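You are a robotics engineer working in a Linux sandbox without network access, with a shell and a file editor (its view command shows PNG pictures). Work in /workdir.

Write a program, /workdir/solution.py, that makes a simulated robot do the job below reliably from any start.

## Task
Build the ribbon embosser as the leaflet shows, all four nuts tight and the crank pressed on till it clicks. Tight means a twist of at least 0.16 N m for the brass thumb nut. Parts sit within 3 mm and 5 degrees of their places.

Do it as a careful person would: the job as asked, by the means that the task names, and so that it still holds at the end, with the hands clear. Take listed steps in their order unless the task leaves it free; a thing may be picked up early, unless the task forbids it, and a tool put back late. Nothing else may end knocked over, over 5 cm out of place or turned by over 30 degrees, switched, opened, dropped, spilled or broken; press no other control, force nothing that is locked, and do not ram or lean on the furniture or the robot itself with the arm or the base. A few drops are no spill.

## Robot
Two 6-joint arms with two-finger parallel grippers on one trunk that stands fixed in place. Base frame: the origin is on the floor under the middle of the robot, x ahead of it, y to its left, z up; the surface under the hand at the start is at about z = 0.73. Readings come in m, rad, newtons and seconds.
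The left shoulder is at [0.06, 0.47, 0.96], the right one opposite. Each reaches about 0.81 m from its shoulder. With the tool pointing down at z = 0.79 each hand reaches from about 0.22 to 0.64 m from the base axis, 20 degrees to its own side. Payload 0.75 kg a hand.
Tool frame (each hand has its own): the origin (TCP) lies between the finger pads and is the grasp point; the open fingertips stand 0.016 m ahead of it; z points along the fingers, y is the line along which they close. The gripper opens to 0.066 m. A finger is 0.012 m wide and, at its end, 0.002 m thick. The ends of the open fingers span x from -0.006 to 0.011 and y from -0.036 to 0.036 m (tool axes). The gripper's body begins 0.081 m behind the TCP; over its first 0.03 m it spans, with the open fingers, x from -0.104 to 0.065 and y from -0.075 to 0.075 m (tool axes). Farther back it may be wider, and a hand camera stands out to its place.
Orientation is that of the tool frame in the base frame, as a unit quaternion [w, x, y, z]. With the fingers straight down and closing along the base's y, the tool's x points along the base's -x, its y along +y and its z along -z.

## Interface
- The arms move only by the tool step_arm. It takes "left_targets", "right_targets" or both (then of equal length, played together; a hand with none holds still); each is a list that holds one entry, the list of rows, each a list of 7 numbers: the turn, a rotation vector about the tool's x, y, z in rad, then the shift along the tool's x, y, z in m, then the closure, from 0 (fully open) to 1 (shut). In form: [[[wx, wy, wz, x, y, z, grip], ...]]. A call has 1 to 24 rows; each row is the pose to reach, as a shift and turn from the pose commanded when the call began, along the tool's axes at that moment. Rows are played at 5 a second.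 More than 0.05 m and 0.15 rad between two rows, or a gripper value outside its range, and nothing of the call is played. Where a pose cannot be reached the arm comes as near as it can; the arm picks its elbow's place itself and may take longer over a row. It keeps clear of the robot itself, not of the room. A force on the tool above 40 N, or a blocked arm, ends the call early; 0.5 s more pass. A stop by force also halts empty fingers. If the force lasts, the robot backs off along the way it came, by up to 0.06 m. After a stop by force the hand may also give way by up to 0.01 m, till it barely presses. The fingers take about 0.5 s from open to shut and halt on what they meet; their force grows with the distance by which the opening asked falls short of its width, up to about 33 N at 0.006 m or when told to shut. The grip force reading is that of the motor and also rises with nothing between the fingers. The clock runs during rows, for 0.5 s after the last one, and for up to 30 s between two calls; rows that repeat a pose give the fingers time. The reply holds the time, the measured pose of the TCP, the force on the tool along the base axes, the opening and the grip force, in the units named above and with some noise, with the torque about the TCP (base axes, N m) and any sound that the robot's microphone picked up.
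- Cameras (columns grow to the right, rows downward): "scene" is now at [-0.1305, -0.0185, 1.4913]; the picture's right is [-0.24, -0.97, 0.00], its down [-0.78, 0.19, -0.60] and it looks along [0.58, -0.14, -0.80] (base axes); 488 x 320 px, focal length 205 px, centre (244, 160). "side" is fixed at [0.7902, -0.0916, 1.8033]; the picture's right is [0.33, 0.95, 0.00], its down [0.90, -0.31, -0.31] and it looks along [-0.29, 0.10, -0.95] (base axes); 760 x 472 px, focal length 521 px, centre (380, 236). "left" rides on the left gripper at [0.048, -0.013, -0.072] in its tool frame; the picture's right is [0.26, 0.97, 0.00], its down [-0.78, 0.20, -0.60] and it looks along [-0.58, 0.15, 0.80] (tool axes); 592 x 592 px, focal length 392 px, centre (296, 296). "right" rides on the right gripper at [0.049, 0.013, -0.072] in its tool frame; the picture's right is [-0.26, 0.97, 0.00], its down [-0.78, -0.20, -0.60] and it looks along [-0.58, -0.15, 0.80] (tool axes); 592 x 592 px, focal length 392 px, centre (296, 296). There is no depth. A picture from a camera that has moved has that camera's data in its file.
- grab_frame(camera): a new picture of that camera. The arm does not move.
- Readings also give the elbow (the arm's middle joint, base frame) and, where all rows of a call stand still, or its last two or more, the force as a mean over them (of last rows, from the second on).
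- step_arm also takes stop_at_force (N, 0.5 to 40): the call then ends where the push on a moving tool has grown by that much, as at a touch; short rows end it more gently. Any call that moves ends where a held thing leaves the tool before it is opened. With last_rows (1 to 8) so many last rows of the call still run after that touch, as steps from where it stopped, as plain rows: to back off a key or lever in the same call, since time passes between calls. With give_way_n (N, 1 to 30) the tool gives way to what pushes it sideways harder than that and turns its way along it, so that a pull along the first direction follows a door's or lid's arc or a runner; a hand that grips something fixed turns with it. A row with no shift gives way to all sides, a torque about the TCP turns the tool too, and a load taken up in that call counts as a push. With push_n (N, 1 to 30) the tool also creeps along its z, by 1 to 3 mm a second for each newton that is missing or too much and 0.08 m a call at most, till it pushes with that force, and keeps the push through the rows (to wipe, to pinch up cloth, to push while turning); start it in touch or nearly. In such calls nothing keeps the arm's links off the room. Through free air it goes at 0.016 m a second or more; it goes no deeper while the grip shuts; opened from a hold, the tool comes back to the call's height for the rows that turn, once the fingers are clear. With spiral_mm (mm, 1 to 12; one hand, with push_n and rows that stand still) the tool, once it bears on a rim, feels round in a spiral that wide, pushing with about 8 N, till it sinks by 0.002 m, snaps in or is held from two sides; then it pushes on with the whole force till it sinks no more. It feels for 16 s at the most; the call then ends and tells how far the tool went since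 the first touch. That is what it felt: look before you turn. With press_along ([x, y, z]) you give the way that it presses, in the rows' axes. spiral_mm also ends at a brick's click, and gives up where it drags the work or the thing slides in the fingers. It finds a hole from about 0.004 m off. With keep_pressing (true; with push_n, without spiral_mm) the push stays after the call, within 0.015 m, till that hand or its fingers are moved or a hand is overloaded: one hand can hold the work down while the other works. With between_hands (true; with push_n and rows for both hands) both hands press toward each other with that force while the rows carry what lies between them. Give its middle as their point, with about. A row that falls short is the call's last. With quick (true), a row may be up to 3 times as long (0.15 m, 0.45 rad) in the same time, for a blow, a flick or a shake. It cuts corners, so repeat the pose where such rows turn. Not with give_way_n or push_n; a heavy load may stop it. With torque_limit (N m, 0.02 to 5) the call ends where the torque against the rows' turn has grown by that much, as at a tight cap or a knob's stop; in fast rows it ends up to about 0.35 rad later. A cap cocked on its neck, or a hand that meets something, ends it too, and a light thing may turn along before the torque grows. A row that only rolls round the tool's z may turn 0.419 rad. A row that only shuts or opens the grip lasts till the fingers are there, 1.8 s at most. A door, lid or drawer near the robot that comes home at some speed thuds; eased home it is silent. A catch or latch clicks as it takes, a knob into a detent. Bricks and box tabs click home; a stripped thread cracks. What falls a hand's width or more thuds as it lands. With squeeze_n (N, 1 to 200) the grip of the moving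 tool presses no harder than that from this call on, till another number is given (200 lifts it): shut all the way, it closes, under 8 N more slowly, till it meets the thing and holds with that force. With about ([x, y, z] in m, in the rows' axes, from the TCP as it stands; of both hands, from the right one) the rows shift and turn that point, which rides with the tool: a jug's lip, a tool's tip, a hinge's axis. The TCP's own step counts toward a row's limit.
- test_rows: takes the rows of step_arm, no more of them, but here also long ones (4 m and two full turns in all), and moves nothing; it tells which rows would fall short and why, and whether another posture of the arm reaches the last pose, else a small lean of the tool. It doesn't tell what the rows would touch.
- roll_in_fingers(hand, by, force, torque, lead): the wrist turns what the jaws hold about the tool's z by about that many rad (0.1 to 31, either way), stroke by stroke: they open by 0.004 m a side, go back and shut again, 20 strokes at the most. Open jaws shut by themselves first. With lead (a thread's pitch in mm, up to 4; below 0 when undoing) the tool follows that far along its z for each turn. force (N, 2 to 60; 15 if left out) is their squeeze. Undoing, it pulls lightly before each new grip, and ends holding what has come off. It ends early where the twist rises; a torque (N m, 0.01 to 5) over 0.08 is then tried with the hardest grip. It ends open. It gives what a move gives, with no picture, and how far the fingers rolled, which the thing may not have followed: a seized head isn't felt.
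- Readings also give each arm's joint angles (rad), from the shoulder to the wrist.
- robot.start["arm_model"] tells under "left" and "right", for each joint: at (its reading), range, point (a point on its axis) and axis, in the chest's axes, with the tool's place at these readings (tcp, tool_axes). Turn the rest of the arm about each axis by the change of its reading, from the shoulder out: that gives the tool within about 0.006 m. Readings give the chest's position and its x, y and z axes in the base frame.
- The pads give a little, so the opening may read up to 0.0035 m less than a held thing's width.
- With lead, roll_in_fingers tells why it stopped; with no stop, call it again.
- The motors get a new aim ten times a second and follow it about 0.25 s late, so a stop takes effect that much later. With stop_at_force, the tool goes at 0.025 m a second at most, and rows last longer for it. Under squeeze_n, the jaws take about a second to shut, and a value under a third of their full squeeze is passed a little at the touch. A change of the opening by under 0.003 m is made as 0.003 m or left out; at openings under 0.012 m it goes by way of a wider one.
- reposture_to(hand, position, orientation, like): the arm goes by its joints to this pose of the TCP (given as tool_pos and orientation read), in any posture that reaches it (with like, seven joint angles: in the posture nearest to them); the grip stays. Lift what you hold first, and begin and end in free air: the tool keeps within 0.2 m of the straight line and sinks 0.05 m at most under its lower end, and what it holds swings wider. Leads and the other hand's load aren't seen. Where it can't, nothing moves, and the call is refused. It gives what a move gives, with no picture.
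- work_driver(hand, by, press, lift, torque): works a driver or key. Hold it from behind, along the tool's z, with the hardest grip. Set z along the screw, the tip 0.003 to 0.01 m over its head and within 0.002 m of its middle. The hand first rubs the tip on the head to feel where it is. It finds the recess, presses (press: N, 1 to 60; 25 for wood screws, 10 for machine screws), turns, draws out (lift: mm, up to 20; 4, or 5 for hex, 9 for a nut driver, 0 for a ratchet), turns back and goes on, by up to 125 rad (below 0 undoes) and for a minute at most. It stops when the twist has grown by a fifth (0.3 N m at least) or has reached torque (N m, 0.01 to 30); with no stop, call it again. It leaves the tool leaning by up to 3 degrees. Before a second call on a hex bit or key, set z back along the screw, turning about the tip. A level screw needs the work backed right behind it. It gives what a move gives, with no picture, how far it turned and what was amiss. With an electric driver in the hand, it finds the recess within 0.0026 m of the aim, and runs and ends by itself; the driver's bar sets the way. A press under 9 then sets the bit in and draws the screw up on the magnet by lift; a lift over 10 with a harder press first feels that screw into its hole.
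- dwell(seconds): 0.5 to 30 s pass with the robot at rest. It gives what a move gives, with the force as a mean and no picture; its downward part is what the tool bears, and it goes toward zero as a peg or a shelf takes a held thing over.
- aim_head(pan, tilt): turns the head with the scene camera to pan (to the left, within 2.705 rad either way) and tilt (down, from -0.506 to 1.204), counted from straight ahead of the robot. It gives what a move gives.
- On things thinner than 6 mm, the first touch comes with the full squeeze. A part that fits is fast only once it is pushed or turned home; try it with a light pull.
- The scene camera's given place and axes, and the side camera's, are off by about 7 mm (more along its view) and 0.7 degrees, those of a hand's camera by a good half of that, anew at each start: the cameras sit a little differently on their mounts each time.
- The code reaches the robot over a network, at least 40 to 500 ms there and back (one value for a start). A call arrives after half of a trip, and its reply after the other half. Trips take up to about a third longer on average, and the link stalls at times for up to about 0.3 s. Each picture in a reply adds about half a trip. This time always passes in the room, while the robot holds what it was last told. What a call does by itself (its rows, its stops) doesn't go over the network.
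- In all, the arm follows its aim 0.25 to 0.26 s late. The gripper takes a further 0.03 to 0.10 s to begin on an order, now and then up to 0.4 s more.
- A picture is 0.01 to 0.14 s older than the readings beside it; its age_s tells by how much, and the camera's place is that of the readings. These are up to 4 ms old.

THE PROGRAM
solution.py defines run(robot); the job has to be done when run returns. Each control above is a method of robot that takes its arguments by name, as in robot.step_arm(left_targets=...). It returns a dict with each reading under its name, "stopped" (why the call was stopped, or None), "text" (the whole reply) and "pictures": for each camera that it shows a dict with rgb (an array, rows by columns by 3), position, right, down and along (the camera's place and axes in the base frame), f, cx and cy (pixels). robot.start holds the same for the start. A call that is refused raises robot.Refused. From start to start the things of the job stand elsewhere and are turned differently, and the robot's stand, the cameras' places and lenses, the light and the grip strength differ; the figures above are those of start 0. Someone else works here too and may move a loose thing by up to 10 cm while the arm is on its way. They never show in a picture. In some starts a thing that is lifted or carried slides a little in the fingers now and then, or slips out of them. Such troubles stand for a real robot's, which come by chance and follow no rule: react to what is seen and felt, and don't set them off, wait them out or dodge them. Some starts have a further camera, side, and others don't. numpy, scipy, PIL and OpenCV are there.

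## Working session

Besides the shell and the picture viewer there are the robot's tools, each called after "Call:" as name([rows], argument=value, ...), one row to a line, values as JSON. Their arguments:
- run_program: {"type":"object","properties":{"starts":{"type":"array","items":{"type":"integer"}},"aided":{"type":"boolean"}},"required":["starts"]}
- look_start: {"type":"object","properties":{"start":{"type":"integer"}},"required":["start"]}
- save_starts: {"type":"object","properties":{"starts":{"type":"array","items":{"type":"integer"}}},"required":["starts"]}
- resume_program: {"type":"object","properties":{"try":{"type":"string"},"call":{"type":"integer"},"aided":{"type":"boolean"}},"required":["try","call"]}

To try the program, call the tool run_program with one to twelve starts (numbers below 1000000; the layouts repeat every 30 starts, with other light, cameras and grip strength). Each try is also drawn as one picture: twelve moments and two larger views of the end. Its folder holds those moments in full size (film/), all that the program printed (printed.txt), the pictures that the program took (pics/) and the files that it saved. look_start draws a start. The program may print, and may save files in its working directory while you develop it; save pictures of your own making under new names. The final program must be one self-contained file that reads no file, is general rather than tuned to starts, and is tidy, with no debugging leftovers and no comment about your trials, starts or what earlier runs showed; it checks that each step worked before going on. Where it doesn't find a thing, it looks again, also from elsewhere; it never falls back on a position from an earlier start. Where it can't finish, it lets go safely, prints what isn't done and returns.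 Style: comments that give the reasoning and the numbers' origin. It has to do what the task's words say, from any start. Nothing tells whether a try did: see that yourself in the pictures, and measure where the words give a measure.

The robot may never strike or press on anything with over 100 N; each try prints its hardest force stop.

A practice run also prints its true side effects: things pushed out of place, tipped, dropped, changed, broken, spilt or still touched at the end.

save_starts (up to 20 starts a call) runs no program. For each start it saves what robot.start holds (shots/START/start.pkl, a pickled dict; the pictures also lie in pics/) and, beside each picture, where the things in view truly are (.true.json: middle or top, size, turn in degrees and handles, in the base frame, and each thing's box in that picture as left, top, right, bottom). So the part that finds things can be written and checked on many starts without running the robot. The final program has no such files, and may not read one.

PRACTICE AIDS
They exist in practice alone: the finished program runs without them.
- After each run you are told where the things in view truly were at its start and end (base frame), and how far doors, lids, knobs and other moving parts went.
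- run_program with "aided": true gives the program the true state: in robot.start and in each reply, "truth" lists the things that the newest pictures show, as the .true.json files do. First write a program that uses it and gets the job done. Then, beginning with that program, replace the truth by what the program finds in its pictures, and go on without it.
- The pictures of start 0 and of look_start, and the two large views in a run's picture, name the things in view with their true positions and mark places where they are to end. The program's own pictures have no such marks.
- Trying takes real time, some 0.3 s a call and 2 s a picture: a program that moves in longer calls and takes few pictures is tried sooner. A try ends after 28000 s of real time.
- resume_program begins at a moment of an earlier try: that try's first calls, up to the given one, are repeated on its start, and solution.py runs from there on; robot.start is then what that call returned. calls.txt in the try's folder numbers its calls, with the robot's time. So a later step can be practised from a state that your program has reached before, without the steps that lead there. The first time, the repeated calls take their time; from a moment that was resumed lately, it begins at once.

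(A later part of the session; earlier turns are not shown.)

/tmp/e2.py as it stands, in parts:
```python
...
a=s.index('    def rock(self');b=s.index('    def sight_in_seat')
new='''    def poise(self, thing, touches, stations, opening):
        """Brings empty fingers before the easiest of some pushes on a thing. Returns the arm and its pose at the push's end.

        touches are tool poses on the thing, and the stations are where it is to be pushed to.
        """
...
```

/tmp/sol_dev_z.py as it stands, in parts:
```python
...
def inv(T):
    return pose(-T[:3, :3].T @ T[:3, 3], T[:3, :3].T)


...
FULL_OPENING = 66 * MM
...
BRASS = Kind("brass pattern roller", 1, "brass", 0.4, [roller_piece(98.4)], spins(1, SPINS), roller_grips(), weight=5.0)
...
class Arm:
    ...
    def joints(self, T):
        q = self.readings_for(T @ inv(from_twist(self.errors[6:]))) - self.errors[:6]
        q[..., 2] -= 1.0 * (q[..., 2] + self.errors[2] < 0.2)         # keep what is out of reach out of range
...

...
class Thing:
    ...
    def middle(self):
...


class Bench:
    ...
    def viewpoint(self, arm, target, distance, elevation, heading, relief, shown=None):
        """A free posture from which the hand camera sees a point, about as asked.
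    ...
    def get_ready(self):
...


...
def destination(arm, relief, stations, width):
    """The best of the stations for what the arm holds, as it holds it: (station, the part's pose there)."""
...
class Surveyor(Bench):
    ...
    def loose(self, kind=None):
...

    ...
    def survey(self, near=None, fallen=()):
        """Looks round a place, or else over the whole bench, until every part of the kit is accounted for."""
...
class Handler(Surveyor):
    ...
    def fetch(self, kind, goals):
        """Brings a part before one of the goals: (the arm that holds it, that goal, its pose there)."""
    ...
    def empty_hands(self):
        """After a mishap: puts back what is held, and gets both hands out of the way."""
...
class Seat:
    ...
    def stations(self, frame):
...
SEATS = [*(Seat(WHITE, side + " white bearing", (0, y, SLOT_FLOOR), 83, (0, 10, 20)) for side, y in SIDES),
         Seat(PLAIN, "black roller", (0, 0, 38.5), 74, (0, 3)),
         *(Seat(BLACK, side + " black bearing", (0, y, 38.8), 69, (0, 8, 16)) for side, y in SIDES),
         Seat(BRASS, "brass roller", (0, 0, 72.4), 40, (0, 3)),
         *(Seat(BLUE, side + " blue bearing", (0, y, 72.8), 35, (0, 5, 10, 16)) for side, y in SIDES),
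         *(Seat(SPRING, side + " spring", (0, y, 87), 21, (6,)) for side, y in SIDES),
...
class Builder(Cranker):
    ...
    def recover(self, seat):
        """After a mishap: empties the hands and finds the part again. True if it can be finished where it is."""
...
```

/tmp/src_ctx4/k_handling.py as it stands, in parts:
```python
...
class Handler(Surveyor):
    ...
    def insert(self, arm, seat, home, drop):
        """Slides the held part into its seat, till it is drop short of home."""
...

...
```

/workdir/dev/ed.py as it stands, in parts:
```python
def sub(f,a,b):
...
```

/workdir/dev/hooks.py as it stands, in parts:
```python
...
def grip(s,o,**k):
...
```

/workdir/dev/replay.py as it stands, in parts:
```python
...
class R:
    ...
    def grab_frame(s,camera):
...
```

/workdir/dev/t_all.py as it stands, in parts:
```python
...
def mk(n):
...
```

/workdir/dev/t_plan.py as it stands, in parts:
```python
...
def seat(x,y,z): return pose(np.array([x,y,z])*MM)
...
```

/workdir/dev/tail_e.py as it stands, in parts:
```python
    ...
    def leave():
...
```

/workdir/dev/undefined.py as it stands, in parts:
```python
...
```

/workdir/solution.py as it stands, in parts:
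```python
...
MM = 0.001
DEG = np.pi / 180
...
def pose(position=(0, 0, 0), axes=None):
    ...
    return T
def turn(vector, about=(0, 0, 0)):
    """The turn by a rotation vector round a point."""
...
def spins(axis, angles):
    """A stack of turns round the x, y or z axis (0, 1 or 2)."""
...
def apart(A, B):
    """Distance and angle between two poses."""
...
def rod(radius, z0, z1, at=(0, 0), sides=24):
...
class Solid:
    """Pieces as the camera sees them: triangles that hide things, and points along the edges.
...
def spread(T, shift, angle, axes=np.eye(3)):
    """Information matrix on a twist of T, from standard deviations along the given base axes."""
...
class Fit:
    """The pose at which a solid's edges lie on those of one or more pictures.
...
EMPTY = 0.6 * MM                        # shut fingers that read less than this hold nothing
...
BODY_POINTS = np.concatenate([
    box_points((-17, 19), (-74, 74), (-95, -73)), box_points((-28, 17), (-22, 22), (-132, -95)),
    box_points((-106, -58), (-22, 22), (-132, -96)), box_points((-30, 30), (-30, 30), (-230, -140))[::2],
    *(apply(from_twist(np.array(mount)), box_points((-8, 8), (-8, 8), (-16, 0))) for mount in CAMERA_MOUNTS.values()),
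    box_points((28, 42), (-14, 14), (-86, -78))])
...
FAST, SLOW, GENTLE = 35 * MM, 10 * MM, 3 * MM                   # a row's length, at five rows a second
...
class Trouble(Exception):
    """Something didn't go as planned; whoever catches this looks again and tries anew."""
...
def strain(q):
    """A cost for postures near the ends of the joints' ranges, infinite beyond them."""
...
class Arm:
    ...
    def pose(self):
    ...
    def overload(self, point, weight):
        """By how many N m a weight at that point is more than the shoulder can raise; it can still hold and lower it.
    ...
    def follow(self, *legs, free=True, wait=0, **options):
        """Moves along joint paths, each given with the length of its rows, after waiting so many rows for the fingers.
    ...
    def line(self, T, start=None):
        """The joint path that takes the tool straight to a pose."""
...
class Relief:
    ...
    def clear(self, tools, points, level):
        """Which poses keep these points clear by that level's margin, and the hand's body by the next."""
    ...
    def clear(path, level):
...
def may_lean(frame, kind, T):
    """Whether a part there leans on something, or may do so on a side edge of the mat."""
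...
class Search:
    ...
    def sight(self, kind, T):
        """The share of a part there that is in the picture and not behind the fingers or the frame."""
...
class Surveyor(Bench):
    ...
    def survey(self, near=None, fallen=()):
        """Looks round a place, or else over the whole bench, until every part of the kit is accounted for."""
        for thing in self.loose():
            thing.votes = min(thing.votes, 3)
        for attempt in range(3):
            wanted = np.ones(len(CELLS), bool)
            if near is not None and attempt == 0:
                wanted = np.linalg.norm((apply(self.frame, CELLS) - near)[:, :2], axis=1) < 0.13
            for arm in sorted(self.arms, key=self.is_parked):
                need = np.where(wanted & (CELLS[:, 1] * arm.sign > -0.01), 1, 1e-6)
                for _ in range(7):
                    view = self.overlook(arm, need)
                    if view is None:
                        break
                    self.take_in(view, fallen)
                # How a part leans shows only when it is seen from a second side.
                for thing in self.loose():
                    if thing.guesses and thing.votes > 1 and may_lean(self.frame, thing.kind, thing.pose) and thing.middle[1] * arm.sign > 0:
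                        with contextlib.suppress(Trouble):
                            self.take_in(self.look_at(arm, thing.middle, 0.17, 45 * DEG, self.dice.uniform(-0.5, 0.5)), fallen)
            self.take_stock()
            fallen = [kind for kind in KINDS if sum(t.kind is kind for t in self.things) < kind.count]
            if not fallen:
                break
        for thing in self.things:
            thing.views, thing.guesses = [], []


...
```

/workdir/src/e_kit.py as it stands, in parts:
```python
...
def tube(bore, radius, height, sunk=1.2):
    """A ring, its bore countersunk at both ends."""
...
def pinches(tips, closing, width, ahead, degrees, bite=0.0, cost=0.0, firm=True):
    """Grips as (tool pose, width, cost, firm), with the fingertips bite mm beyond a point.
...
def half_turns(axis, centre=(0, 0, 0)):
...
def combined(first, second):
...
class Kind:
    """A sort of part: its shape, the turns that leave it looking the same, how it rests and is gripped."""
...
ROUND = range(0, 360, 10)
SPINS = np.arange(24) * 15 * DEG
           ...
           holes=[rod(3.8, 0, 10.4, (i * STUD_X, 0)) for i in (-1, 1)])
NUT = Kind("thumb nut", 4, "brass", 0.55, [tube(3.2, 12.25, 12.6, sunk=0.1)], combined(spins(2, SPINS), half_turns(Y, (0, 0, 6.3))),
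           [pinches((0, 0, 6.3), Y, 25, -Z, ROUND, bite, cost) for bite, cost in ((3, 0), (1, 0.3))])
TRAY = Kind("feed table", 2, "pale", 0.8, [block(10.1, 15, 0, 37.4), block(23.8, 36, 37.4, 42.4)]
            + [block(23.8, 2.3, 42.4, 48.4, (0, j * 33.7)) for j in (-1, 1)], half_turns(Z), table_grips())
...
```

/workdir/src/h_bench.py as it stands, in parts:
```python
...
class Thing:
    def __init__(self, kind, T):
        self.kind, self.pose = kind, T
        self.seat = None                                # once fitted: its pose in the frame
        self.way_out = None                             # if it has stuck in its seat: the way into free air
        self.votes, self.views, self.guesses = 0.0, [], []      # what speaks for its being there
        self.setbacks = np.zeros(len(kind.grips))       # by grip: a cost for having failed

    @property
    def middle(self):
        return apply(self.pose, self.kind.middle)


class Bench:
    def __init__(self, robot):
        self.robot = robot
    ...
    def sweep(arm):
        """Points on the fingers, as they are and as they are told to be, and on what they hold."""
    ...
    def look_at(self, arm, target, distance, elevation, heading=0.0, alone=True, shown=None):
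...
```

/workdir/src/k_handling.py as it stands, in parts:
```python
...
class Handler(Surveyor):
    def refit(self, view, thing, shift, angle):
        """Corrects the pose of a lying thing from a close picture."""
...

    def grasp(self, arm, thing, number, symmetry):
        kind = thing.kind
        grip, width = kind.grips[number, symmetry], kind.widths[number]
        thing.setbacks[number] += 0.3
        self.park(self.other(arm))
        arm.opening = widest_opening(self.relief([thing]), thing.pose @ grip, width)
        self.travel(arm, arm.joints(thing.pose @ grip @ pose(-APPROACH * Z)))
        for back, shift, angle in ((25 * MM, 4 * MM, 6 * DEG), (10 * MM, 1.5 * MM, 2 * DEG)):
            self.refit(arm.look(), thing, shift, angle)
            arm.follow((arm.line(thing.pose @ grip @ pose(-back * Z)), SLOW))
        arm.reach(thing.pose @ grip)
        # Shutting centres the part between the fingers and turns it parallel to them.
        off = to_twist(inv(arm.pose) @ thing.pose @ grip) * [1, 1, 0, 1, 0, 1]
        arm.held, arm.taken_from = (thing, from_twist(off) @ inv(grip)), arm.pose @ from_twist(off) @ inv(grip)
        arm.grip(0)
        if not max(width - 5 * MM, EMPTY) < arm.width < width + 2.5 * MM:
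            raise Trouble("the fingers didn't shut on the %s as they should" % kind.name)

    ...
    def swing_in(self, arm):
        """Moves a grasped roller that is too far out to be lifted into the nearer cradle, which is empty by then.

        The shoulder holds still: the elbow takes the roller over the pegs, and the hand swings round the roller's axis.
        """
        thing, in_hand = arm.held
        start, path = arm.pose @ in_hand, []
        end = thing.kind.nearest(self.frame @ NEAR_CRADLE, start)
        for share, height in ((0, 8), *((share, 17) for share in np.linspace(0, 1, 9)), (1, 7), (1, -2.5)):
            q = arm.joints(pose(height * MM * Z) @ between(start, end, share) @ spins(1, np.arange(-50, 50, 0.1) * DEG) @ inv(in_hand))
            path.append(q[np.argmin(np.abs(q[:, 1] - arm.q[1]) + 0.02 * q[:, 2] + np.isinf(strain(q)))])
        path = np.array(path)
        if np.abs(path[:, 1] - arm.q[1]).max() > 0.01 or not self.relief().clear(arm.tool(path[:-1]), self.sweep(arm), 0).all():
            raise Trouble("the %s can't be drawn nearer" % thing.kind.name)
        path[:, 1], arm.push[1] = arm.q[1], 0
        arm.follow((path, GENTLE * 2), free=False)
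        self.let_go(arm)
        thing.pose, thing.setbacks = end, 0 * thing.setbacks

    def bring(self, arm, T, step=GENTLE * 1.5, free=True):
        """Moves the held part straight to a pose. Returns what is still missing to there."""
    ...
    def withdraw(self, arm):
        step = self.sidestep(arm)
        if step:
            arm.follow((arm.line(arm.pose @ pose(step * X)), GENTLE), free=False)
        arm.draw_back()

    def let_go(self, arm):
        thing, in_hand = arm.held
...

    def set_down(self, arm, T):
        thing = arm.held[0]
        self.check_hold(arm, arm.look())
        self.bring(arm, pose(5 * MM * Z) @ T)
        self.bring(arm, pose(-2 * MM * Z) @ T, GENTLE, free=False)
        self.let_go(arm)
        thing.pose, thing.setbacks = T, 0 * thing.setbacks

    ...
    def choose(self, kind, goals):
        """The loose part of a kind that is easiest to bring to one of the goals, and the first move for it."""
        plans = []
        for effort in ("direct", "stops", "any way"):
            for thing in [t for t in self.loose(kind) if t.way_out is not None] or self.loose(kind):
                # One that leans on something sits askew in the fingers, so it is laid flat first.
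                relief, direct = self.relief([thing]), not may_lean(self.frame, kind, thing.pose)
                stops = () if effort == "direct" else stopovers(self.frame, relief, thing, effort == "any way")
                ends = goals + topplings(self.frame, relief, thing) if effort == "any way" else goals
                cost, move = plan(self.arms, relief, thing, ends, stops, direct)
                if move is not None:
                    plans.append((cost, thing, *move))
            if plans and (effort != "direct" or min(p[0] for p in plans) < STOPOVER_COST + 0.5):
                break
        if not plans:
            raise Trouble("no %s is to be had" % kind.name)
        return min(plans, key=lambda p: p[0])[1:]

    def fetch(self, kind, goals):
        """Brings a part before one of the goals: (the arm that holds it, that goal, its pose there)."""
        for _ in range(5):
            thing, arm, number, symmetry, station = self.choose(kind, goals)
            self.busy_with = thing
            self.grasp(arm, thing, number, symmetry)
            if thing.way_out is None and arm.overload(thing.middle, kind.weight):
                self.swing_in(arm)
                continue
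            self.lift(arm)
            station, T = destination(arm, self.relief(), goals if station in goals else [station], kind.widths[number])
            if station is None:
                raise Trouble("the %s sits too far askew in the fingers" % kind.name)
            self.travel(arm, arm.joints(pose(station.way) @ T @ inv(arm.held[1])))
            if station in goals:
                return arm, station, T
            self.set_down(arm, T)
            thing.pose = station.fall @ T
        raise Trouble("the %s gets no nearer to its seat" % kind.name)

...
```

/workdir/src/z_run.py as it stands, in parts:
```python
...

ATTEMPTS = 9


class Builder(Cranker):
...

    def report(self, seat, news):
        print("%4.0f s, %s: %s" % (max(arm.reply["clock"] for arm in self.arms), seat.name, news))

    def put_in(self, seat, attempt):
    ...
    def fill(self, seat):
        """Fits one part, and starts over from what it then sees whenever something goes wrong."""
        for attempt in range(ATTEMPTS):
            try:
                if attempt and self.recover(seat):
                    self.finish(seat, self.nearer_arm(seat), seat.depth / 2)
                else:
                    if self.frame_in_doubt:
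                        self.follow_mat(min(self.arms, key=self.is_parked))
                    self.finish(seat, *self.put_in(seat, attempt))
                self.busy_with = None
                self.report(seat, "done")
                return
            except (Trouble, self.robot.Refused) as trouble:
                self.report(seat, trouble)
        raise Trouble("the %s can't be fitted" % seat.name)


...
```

```bash
cd /workdir; export OMP_NUM_THREADS=1; sed -n 83,111p src/h_bench.py; cat dev/ed.py dev/build.sh; cat dev/tail_t.py; wc -l dev/hooks.py dev/tail_b.py
python3 - <<'E'
import sys;sys.path.insert(0,'dev')
from ed import sub
sub('e_kit.py','''NUT = Kind("thumb nut", 4, "brass", 0.55, [tube(3.2, 12.25, 12.6, sunk=0.1)], combined(spins(2, SPINS), half_turns(Y, (0, 0, 6.3))),
           [pinches((0, 0, 6.3), Y, 25, -Z, ROUND, bite, cost) for bite, cost in ((3, 0), (1, 0.3))])
''','''NUT = Kind("thumb nut", 4, "brass", 0.55, [tube(3.2, 12.25, 12.6, sunk=0.1)], spins(2, SPINS),
           [pinches((0, 0, 6.3), Y, 25, -Z, ROUND, bite, cost) for bite, cost in ((3, 0), (1, 0.3))])
# A nut's collar belongs underneath, out of sight. So a nut is taken for upright till a close look finds the collar on top.
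COLLAR = Solid([rod(6.6, 12.6, 14.6)])
NUT.lyings = [axes for axes in NUT.lyings if axes[2, 2] > -0.5]
NUT.steady = range(len(NUT.rests))      # its rim has corners, on which it doesn't roll
''')
sub('k_handling.py','''    def grasp(self, arm, thing, number, symmetry):
''','''    def collar_up(self, arm, nut):
        """Looks at a nut that lies flat, and turns its pose over if the collar is on top. Returns whether it is.

        The collar's outline scores over 0.4 where it is, and under 0.27 on a plain face.
        """
        view = self.look_at(arm, nut.middle, 0.15, 75 * DEG)
        self.refit(view, nut, 4 * MM, 6 * DEG)
        on_top = Fit([view], COLLAR, nut.pose, spread(nut.pose, 0.6 * MM, 0.5 * DEG), reach=3, pitch=1.5).score > 0.33
        nut.pose = nut.pose @ turn(on_top * np.pi * X, NUT.middle)
        return on_top

    def grasp(self, arm, thing, number, symmetry):
''')
sub('k_handling.py','''        """Moves a grasped roller that is too far out to be lifted into the nearer cradle, which is empty by then.

        The shoulder holds still: the elbow takes the roller over the pegs, and the hand swings round the roller's axis.
        """''','''        """Moves a grasped roller that is too far out to be lifted into the nearer cradle, which is empty by then.

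        The shoulder holds still while it is overloaded: the elbow takes the roller over the pegs, and
        the hand swings round the roller's axis. Returns whether there was such a way.
        """''')
sub('k_handling.py','''        if np.abs(path[:, 1] - arm.q[1]).max() > 0.01 or not self.relief().clear(arm.tool(path[:-1]), self.sweep(arm), 0).all():
            raise Trouble("the %s can't be drawn nearer" % thing.kind.name)
        path[:, 1], arm.push[1] = arm.q[1], 0
        arm.follow((path, GENTLE * 2), free=False)
        self.let_go(arm)
        thing.pose, thing.setbacks = end, 0 * thing.setbacks
''','''        still, tools, relief = np.abs(path[:, 1] - arm.q[1]) < 0.01, arm.tool(path), self.relief()
        # It may have rolled up against something; then it need only get ever farther from that.
        room = np.minimum(relief.room(tools[:-1], self.sweep(arm), 0), 0)
        if (arm.overload((tools @ in_hand)[~still, :3, 3], thing.kind.weight).any() or np.isinf(strain(path[~still])).any()
                or room[-1] < 0 or np.diff(room).min() < 0 or relief.room(tools, BODY_POINTS, 1).min() < 0):
            return False
        path[still, 1], arm.push[1] = arm.q[1], 0
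        arm.follow((path, GENTLE * 2), free=False)
        self.let_go(arm)
        thing.pose, thing.setbacks = end, 0 * thing.setbacks
        return True
''')
sub('k_handling.py','''    def set_down(self, arm, T):
''','''    def leave(self, arm):
        """Lets go of a part on the bench. A light one may cling to a finger, which shows when the fingers shut again."""
        held, tool = arm.held, arm.pose
        for _ in range(4):
            self.let_go(arm)
            if apart(arm.pose, tool)[0] < 40 * MM:      # they might shut on it where it lies
                return
            arm.grip(0)
            if arm.width < EMPTY:
                return
            arm.held = held
            arm.follow((arm.line(tool), GENTLE * 1.5), free=False)
        raise Trouble("the %s clings to the fingers" % held[0].kind.name)

    def set_down(self, arm, T):
''')
sub('k_handling.py','''        self.bring(arm, pose(-2 * MM * Z) @ T, GENTLE, free=False)
        self.let_go(arm)
''','''        self.bring(arm, pose(-2 * MM * Z) @ T, GENTLE, free=False)
        self.leave(arm)
''')
sub('k_handling.py','''GENTLE), free=False)
        self.let_go(arm)

    def choose''','''GENTLE), free=False)
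        self.leave(arm)

    def choose''')
sub('k_handling.py','''                # One that leans on something sits askew in the fingers, so it is laid flat first.
                relief, direct = self.relief([thing]), not may_lean(self.frame, kind, thing.pose)
''','''                # One that leans on something sits askew in the fingers, so it is laid flat first; and so is
                # a nut that stands on its rim, to see which way round it is.
                relief, on_rim = self.relief([thing]), kind is NUT and abs(thing.pose[2, 2]) < 0.7
                direct = not on_rim and not may_lean(self.frame, kind, thing.pose)
''')
sub('k_handling.py','''        for _ in range(5):
            thing, arm, number, symmetry, station = self.choose(kind, goals)
            self.busy_with = thing
            self.grasp(arm, thing, number, symmetry)
            if thing.way_out is None and arm.overload(thing.middle, kind.weight):
                self.swing_in(arm)
                continue
''','''        for _ in range(7):
            thing, arm, number, symmetry, station = self.choose(kind, goals)
            self.busy_with = thing
            if kind is NUT and thing.pose[2, 2] > 0.7 and self.collar_up(arm, thing):
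                continue
            self.grasp(arm, thing, number, symmetry)
            if thing.way_out is None and arm.overload(thing.middle, kind.weight) and self.swing_in(arm):
                continue
''')
sub('z_run.py','''ATTEMPTS = 9
''','''ATTEMPTS, PATIENCE = 9, 2000        # for one part; seconds, several times what any part takes
''')
sub('z_run.py','''    def report(self, seat, news):
        print("%4.0f s, %s: %s" % (max(arm.reply["clock"] for arm in self.arms), seat.name, news))
''','''    @property
    def clock(self):
        return max(arm.reply["clock"] for arm in self.arms)

    def report(self, seat, news):
        print("%4.0f s, %s: %s" % (self.clock, seat.name, news))
''')
sub('z_run.py','''        for attempt in range(ATTEMPTS):
            try:
''','''        began = self.clock
        for attempt in itertools.takewhile(lambda _: self.clock < began + PATIENCE, range(ATTEMPTS)):
            try:
''')
E
dev/build.sh; python3 dev/undefined.py; wc -l solution.py
```

```text
    def viewpoint(self, arm, target, distance, elevation, heading, relief, shown=None):
        """A free posture from which the hand camera sees a point, about as asked.

        heading is the direction of view, counted from that in which the shoulder sees the point.
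        If there are points to be shown, it matters more that the frame hides few of them.
        """
        bearing = arm.bearing(target)
        swivel, lean, roll, farther = np.array(list(itertools.product(
            np.arange(-3, 4) * 20 * DEG, np.arange(-1, 5) * 15 * DEG, np.arange(-5, 6) * 30 * DEG, (1, 1.25, 1.6)))).T
        tools = spins(2, bearing + swivel) @ spins(1, -lean) @ DOWN @ spins(2, roll)
        cameras = tools @ arm.mount
        sight = cameras[:, :3, :3] @ unit(np.array([0, -0.2, 1]))       # just above the fingertips
        eyes = target - sight * (distance * farther)[:, None]
        tools[:, :3, 3] = eyes - cameras[:, :3, 3]
        q = arm.joints(tools)
        askew = np.angle(np.exp(1j * (np.arctan2(sight[:, 1], sight[:, 0]) - bearing - heading)))
        cost = (strain(q) + np.abs(np.arcsin(-sight[:, 2]) - elevation) / (20 * DEG) + 3 * (farther - 1)
                + np.abs(askew) * np.cos(elevation) / (20 * DEG) + 0.1 * np.abs(q - arm.q).sum(1))
        best, points = np.argsort(cost)[:min(500, np.isfinite(cost).sum())], self.sweep(arm)
        if shown is not None:
            walls = np.concatenate([apply(T, solid.triangles) for solid, T in [(FRAME, self.frame)] + self.built()])
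            best = best[relief.clear(tools[best], points, 2)][:150]
            best = sorted(best, key=lambda k: cost[k] + 10 * hidden(shown - eyes[k], walls - eyes[k]).mean())
        for k in best:
            ray = np.linspace(target - 0.04 * sight[k], eyes[k], 80)
            if relief.clear(tools[k], points, 2) and (shown is not None or (ray[:, 2] > relief.at(ray)).all()):
                return q[k]
        raise Trouble("the %s hand has no place to look from" % arm.side)

def sub(f,a,b):
    f='/workdir/src/'+f if not f.startswith(('/','dev')) else f
    s=open(f).read(); assert s.count(a)==1,(f,a,s.count(a)); open(f,'w').write(s.replace(a,b))
#!/bin/sh
# dev/build.sh [tail] -> solution.py
cd /workdir; cat src/*.py "$@" > solution.py; python3 -m py_compile solution.py && echo built $(wc -l < solution.py) lines
def attempt(b,seat):
    try: b.fill(seat);log('DONE',seat.name,'t %.0f'%b.robot.last['clock']);return True
    except Trouble as e:
        print('FAILED',e);log('FAILED',seat.name)
        with contextlib.suppress(Trouble,b.robot.Refused): b.empty_hands()
        b.busy_with=None
    finally: save(b,'job')
def phantoms(b,upto):
    for s in SEATS[:upto]:
        t=Thing(s.kind,b.frame@s.pose);t.seat=s.pose;b.things.append(t);s.kind.count+=1
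def _ch(r,b,a,*x):
    if a.held: log(' INHAND',a.held[0].kind.name,to_twist(a.held[1]@a.planned)*[1/DEG,1/DEG,1/DEG,1e3,1e3,1e3],'w %.1f f %.1f'%(a.width*1e3,a.reply[a.side+'_finger_force']))
wrap(Handler,'check_hold',_ch)
_gr=Handler.grasp
def _grasp(b,a,t,n,sy):
    a.planned=t.kind.grips[n,sy];log('GRASP',t.kind.name,n,'w %.1f'%(t.kind.widths[n]*1e3),'tip',apply(t.kind.grips[n,0],TIP)*1e3,'ahead',t.kind.grips[n,0][:3,2],'rest',t.kind.lying(t.pose)[0],'%.0f'%(t.kind.lying(t.pose)[1]/DEG));_gr(b,a,t,n,sy)
Handler.grasp=_grasp
def run(robot):
    b,resumed=begin(robot,Builder)
    b.get_ready();log('READY',b.frame[:3,3]*1e3,*(a.errors[:6]/DEG for a in b.arms));b.survey();save(b,'surveyed')
    phantoms(b,16)
    for seat in SEATS[16:18]:
        if not attempt(b,seat): break
    b.empty_hands()
  90 dev/hooks.py
  19 dev/tail_b.py
 109 total
built 2632 lines
undefined: set()
unused: {'run', '_', '__init__'}
attrs never read: set()
2632 solution.py
```

```bash
cd /workdir; export OMP_NUM_THREADS=1; cat dev/tail_b.py; cat > dev/tail_n.py <<'E'
_cu=Handler.collar_up
def _collar(b,a,t):
    r=_cu(b,a,t);v=a.last_view;e=v.camera[:3,3]-t.middle;T=t.pose@turn(r*np.pi*X,NUT.middle)
    print('%.0f COLLAR'%b.clock,a.side,r,'%.2f'%Fit([v],COLLAR,T,spread(T,0.6*MM,0.5*DEG),reach=3,pitch=1.5).score,'d %.0f el %.0f'%(np.linalg.norm(e)*1e3,np.degrees(np.arcsin(e[2]/np.linalg.norm(e)))));return r
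Handler.collar_up=_collar
_gr=Handler.grasp
def _grasp(b,a,t,n,sy):
    print('%.0f GRASP'%b.clock,a.side,t.kind.name,'up %.2f'%t.pose[2,2],'lean %.0f'%np.degrees(np.arccos(-(t.pose@t.kind.grips[n,sy])[2,2])),(t.middle*1e3).round());_gr(b,a,t,n,sy)
Handler.grasp=_grasp
def run(robot):
    b=Builder(robot);b.get_ready();b.survey()
    nuts=b.loose(NUT);print([round(t.pose[2,2],2) for t in nuts])
    nuts.sort(key=lambda t:np.linalg.norm(t.middle[:2]));k=int(abs(b.frame[0,3])*1e4)%3
    nut=nuts.pop(k)
    for t in nuts: t.seat=inv(b.frame)@t.pose
    nut.pose=nut.pose@turn(np.pi*X,NUT.middle);seat=SEATS[12+k]
    for attempt in range(4):
        try:
            if attempt: b.recover(seat)
            arm,station,T=b.fetch(NUT,seat.stations(b.frame));print('%.0f FETCHED'%b.clock);b.robot.grab_frame(camera=arm.side);b.empty_hands();print('%.0f LEFT'%b.clock)
            b.collar_up(arm,nut if nut in b.things else b.loose(NUT)[0]);break
        except Trouble as e: print('%.0f TROUBLE'%b.clock,e)
    b.empty_hands()
E
cat > dev/t_swing2.py <<'E'
import sys;sys.path.insert(0,'/workdir/dev')
from t_all import *
b=mk(206);b.frame=pose([.508,-.0495,.7396]);b.things=[]
seat=SEATS[5];goals=seat.stations(b.frame);b.let_go=lambda a:None
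for x,y,yaw in ((.648,.138,-7),(.64,.138,0),(.68,.22,30),(.63,.10,0),(.70,.24,-10),(.62,.07,0),(.6,.06,20)):
    t=Thing(BRASS,pose([x,y,.756])@turn(yaw*DEG*Z)@pose(-BRASS.middle));b.things=[t];o=[]
    for k in range(3):
        P,S=t.pose,t.setbacks
        try: t,arm,g,sy,st=b.choose(BRASS,goals)
        except Trouble as e: o.append(str(e));break
        grip=BRASS.grips[g,sy];t.setbacks[g]+=.3;arm.q=arm.joints(t.pose@grip);arm.held=t,inv(grip);arm.width=.033;arm.follow=lambda *a,**k:None
        o.append((arm.side,round(float(arm.overload(t.middle,5)),2),b.swing_in(arm)));arm.held=None;t.pose,t.setbacks=P,S
    print(x,y,yaw,o)
# nuts: a look at each, and flips
for n in (0,35,66,103,137,170,206,238,249):
    b=mk(n);goals=SEATS[12].stations(b.frame);s=''
    for t in b.loose(NUT):
        if t.pose[2,2]<0: t.pose=t.pose@turn(np.pi*X,NUT.middle)
    nuts=b.loose(NUT)
    for t in nuts: t.seat=inv(b.frame)@t.pose
    for t in nuts:
        t.seat=None;P=t.pose;_,a,g,sy,st=b.choose(NUT,goals);a.opening=FULL_OPENING
        q=b.viewpoint(a,t.middle,.15,75*DEG,0,b.relief());e=(a.tool(q)@a.mount)[:3,3]-t.middle;s+=' %s%.0f/%.0f'%(a.side[0],np.linalg.norm(e)*1e3,np.degrees(np.arcsin(e[2]/np.linalg.norm(e))))
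        if t is nuts[0] or t is nuts[2]:
          t.pose=P@turn(np.pi*X,NUT.middle);t0=time.time()
          for hop in range(5):
            try: _,a,g,sy,st=b.choose(NUT,goals)
            except Trouble: s+='FAIL';break
            s+=':%s%d'%(a.side[0].upper(),np.arccos(min(1,-(t.pose@NUT.grips[g,sy])[2,2]))/DEG)
            if st in goals: break
            a.held=t,inv(NUT.grips[g,sy]);a.width=NUT.widths[g];t.pose=st.fall@destination(a,b.relief(),[st],a.width)[1];a.held=None;s+='>%.1f'%t.pose[2,2]
          s+='(%.0fs)'%(time.time()-t0)
        t.pose=P;t.seat=inv(b.frame)@t.pose
    print(n,s,flush=True)
E
timeout 400 python3 dev/t_swing2.py
```

```text
KT={'white lower bearing':WHITE,'black middle bearing':BLACK,'blue upper bearing':BLUE,'red buffer spring':SPRING,'bridge bar':BAR,'feed table':TRAY,'black plain roller':PLAIN,'brass pattern roller':BRASS,'brass thumb nut':NUT}
def from_truth(b,tr):
    c=[t for t in tr if t['name']=='black plain roller']
    for t in tr:
        k=KT.get(t['name'])
        if k is None: continue
        c=np.array(t['centre']);yaw=t['yaw']*DEG+(np.pi/2 if k in(WHITE,BLACK,BLUE,TRAY,BAR) else 0)
        T=pose(c) if k is PLAIN else pose(c+[0,.011,0]) if k is BRASS else pose([c[0],c[1],t['foot_top_z'][0]])@turn(yaw*Z)
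        n=Thing(k,T)
        if all(np.linalg.norm(o.middle-n.middle)>0.012 for o in b.things): b.things.append(n)
def save(b,name): pickle.dump(snapshot(b),open('state_%s_%d.pkl'%(name,CALLS[0]),'wb'));log('SAVED',name,CALLS[0])
def begin(robot,cls):
    c=Counting(robot)
    if 'left' in robot.start.get('pictures',{}) and 'right' in robot.start['pictures'] and robot.start.get('clock',9)<1:
        b=_B[0]=cls(c);return b,False
    c.start=pickle.load(open('/workdir/shots/24/start.pkl','rb'));b=_B[0]=cls(c)
    f=open('/workdir/dev/resume.txt').read().strip()
    restore(b,pickle.load(open(f,'rb')));CALLS[0]=int(f.split('_')[-1][:-4]);return b,True
0.648 0.138 -7 ['no brass pattern roller is to be had']
0.64 0.138 0 [('left', 0.01, True), ('left', 0.01, True), ('left', 0.01, True)]
0.68 0.22 30 [('left', 0.01, True), ('left', 0.01, True), ('left', 0.01, True)]
0.63 0.1 0 [('left', 0.07, True), ('left', 0.07, True), ('left', 0.07, True)]
0.7 0.24 -10 [('left', 0.07, True), ('left', 0.07, True), ('left', 0.07, True)]
0.62 0.07 0 [('left', 0.11, True), ('left', 0.11, True), ('left', 0.11, True)]
0.6 0.06 20 [('left', 0.06, True), ('left', 0.06, True), ('left', 0.06, True)]
0  l150/82:R39>-0.0:L40>1.0:L29(26s) r150/79 r150/79:R39>-0.0:L50>1.0:L29(17s) r150/79
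35  r150/79:R39>0.0:L40>1.0:L9(34s) r150/79 r150/79:R0>-1.0:R40>0.0:L40>1.0:L9(64s) r150/79
66  l150/79:L40>-0.0:L7>0.0:L50>1.0:L9(52s) r150/72 r150/79:R40>-0.0:R7>0.0:R50>1.0:L9(38s) r150/79
```

```bash
cd /workdir; dev/build.sh dev/tail_n.py
```

```text
built 2655 lines
```

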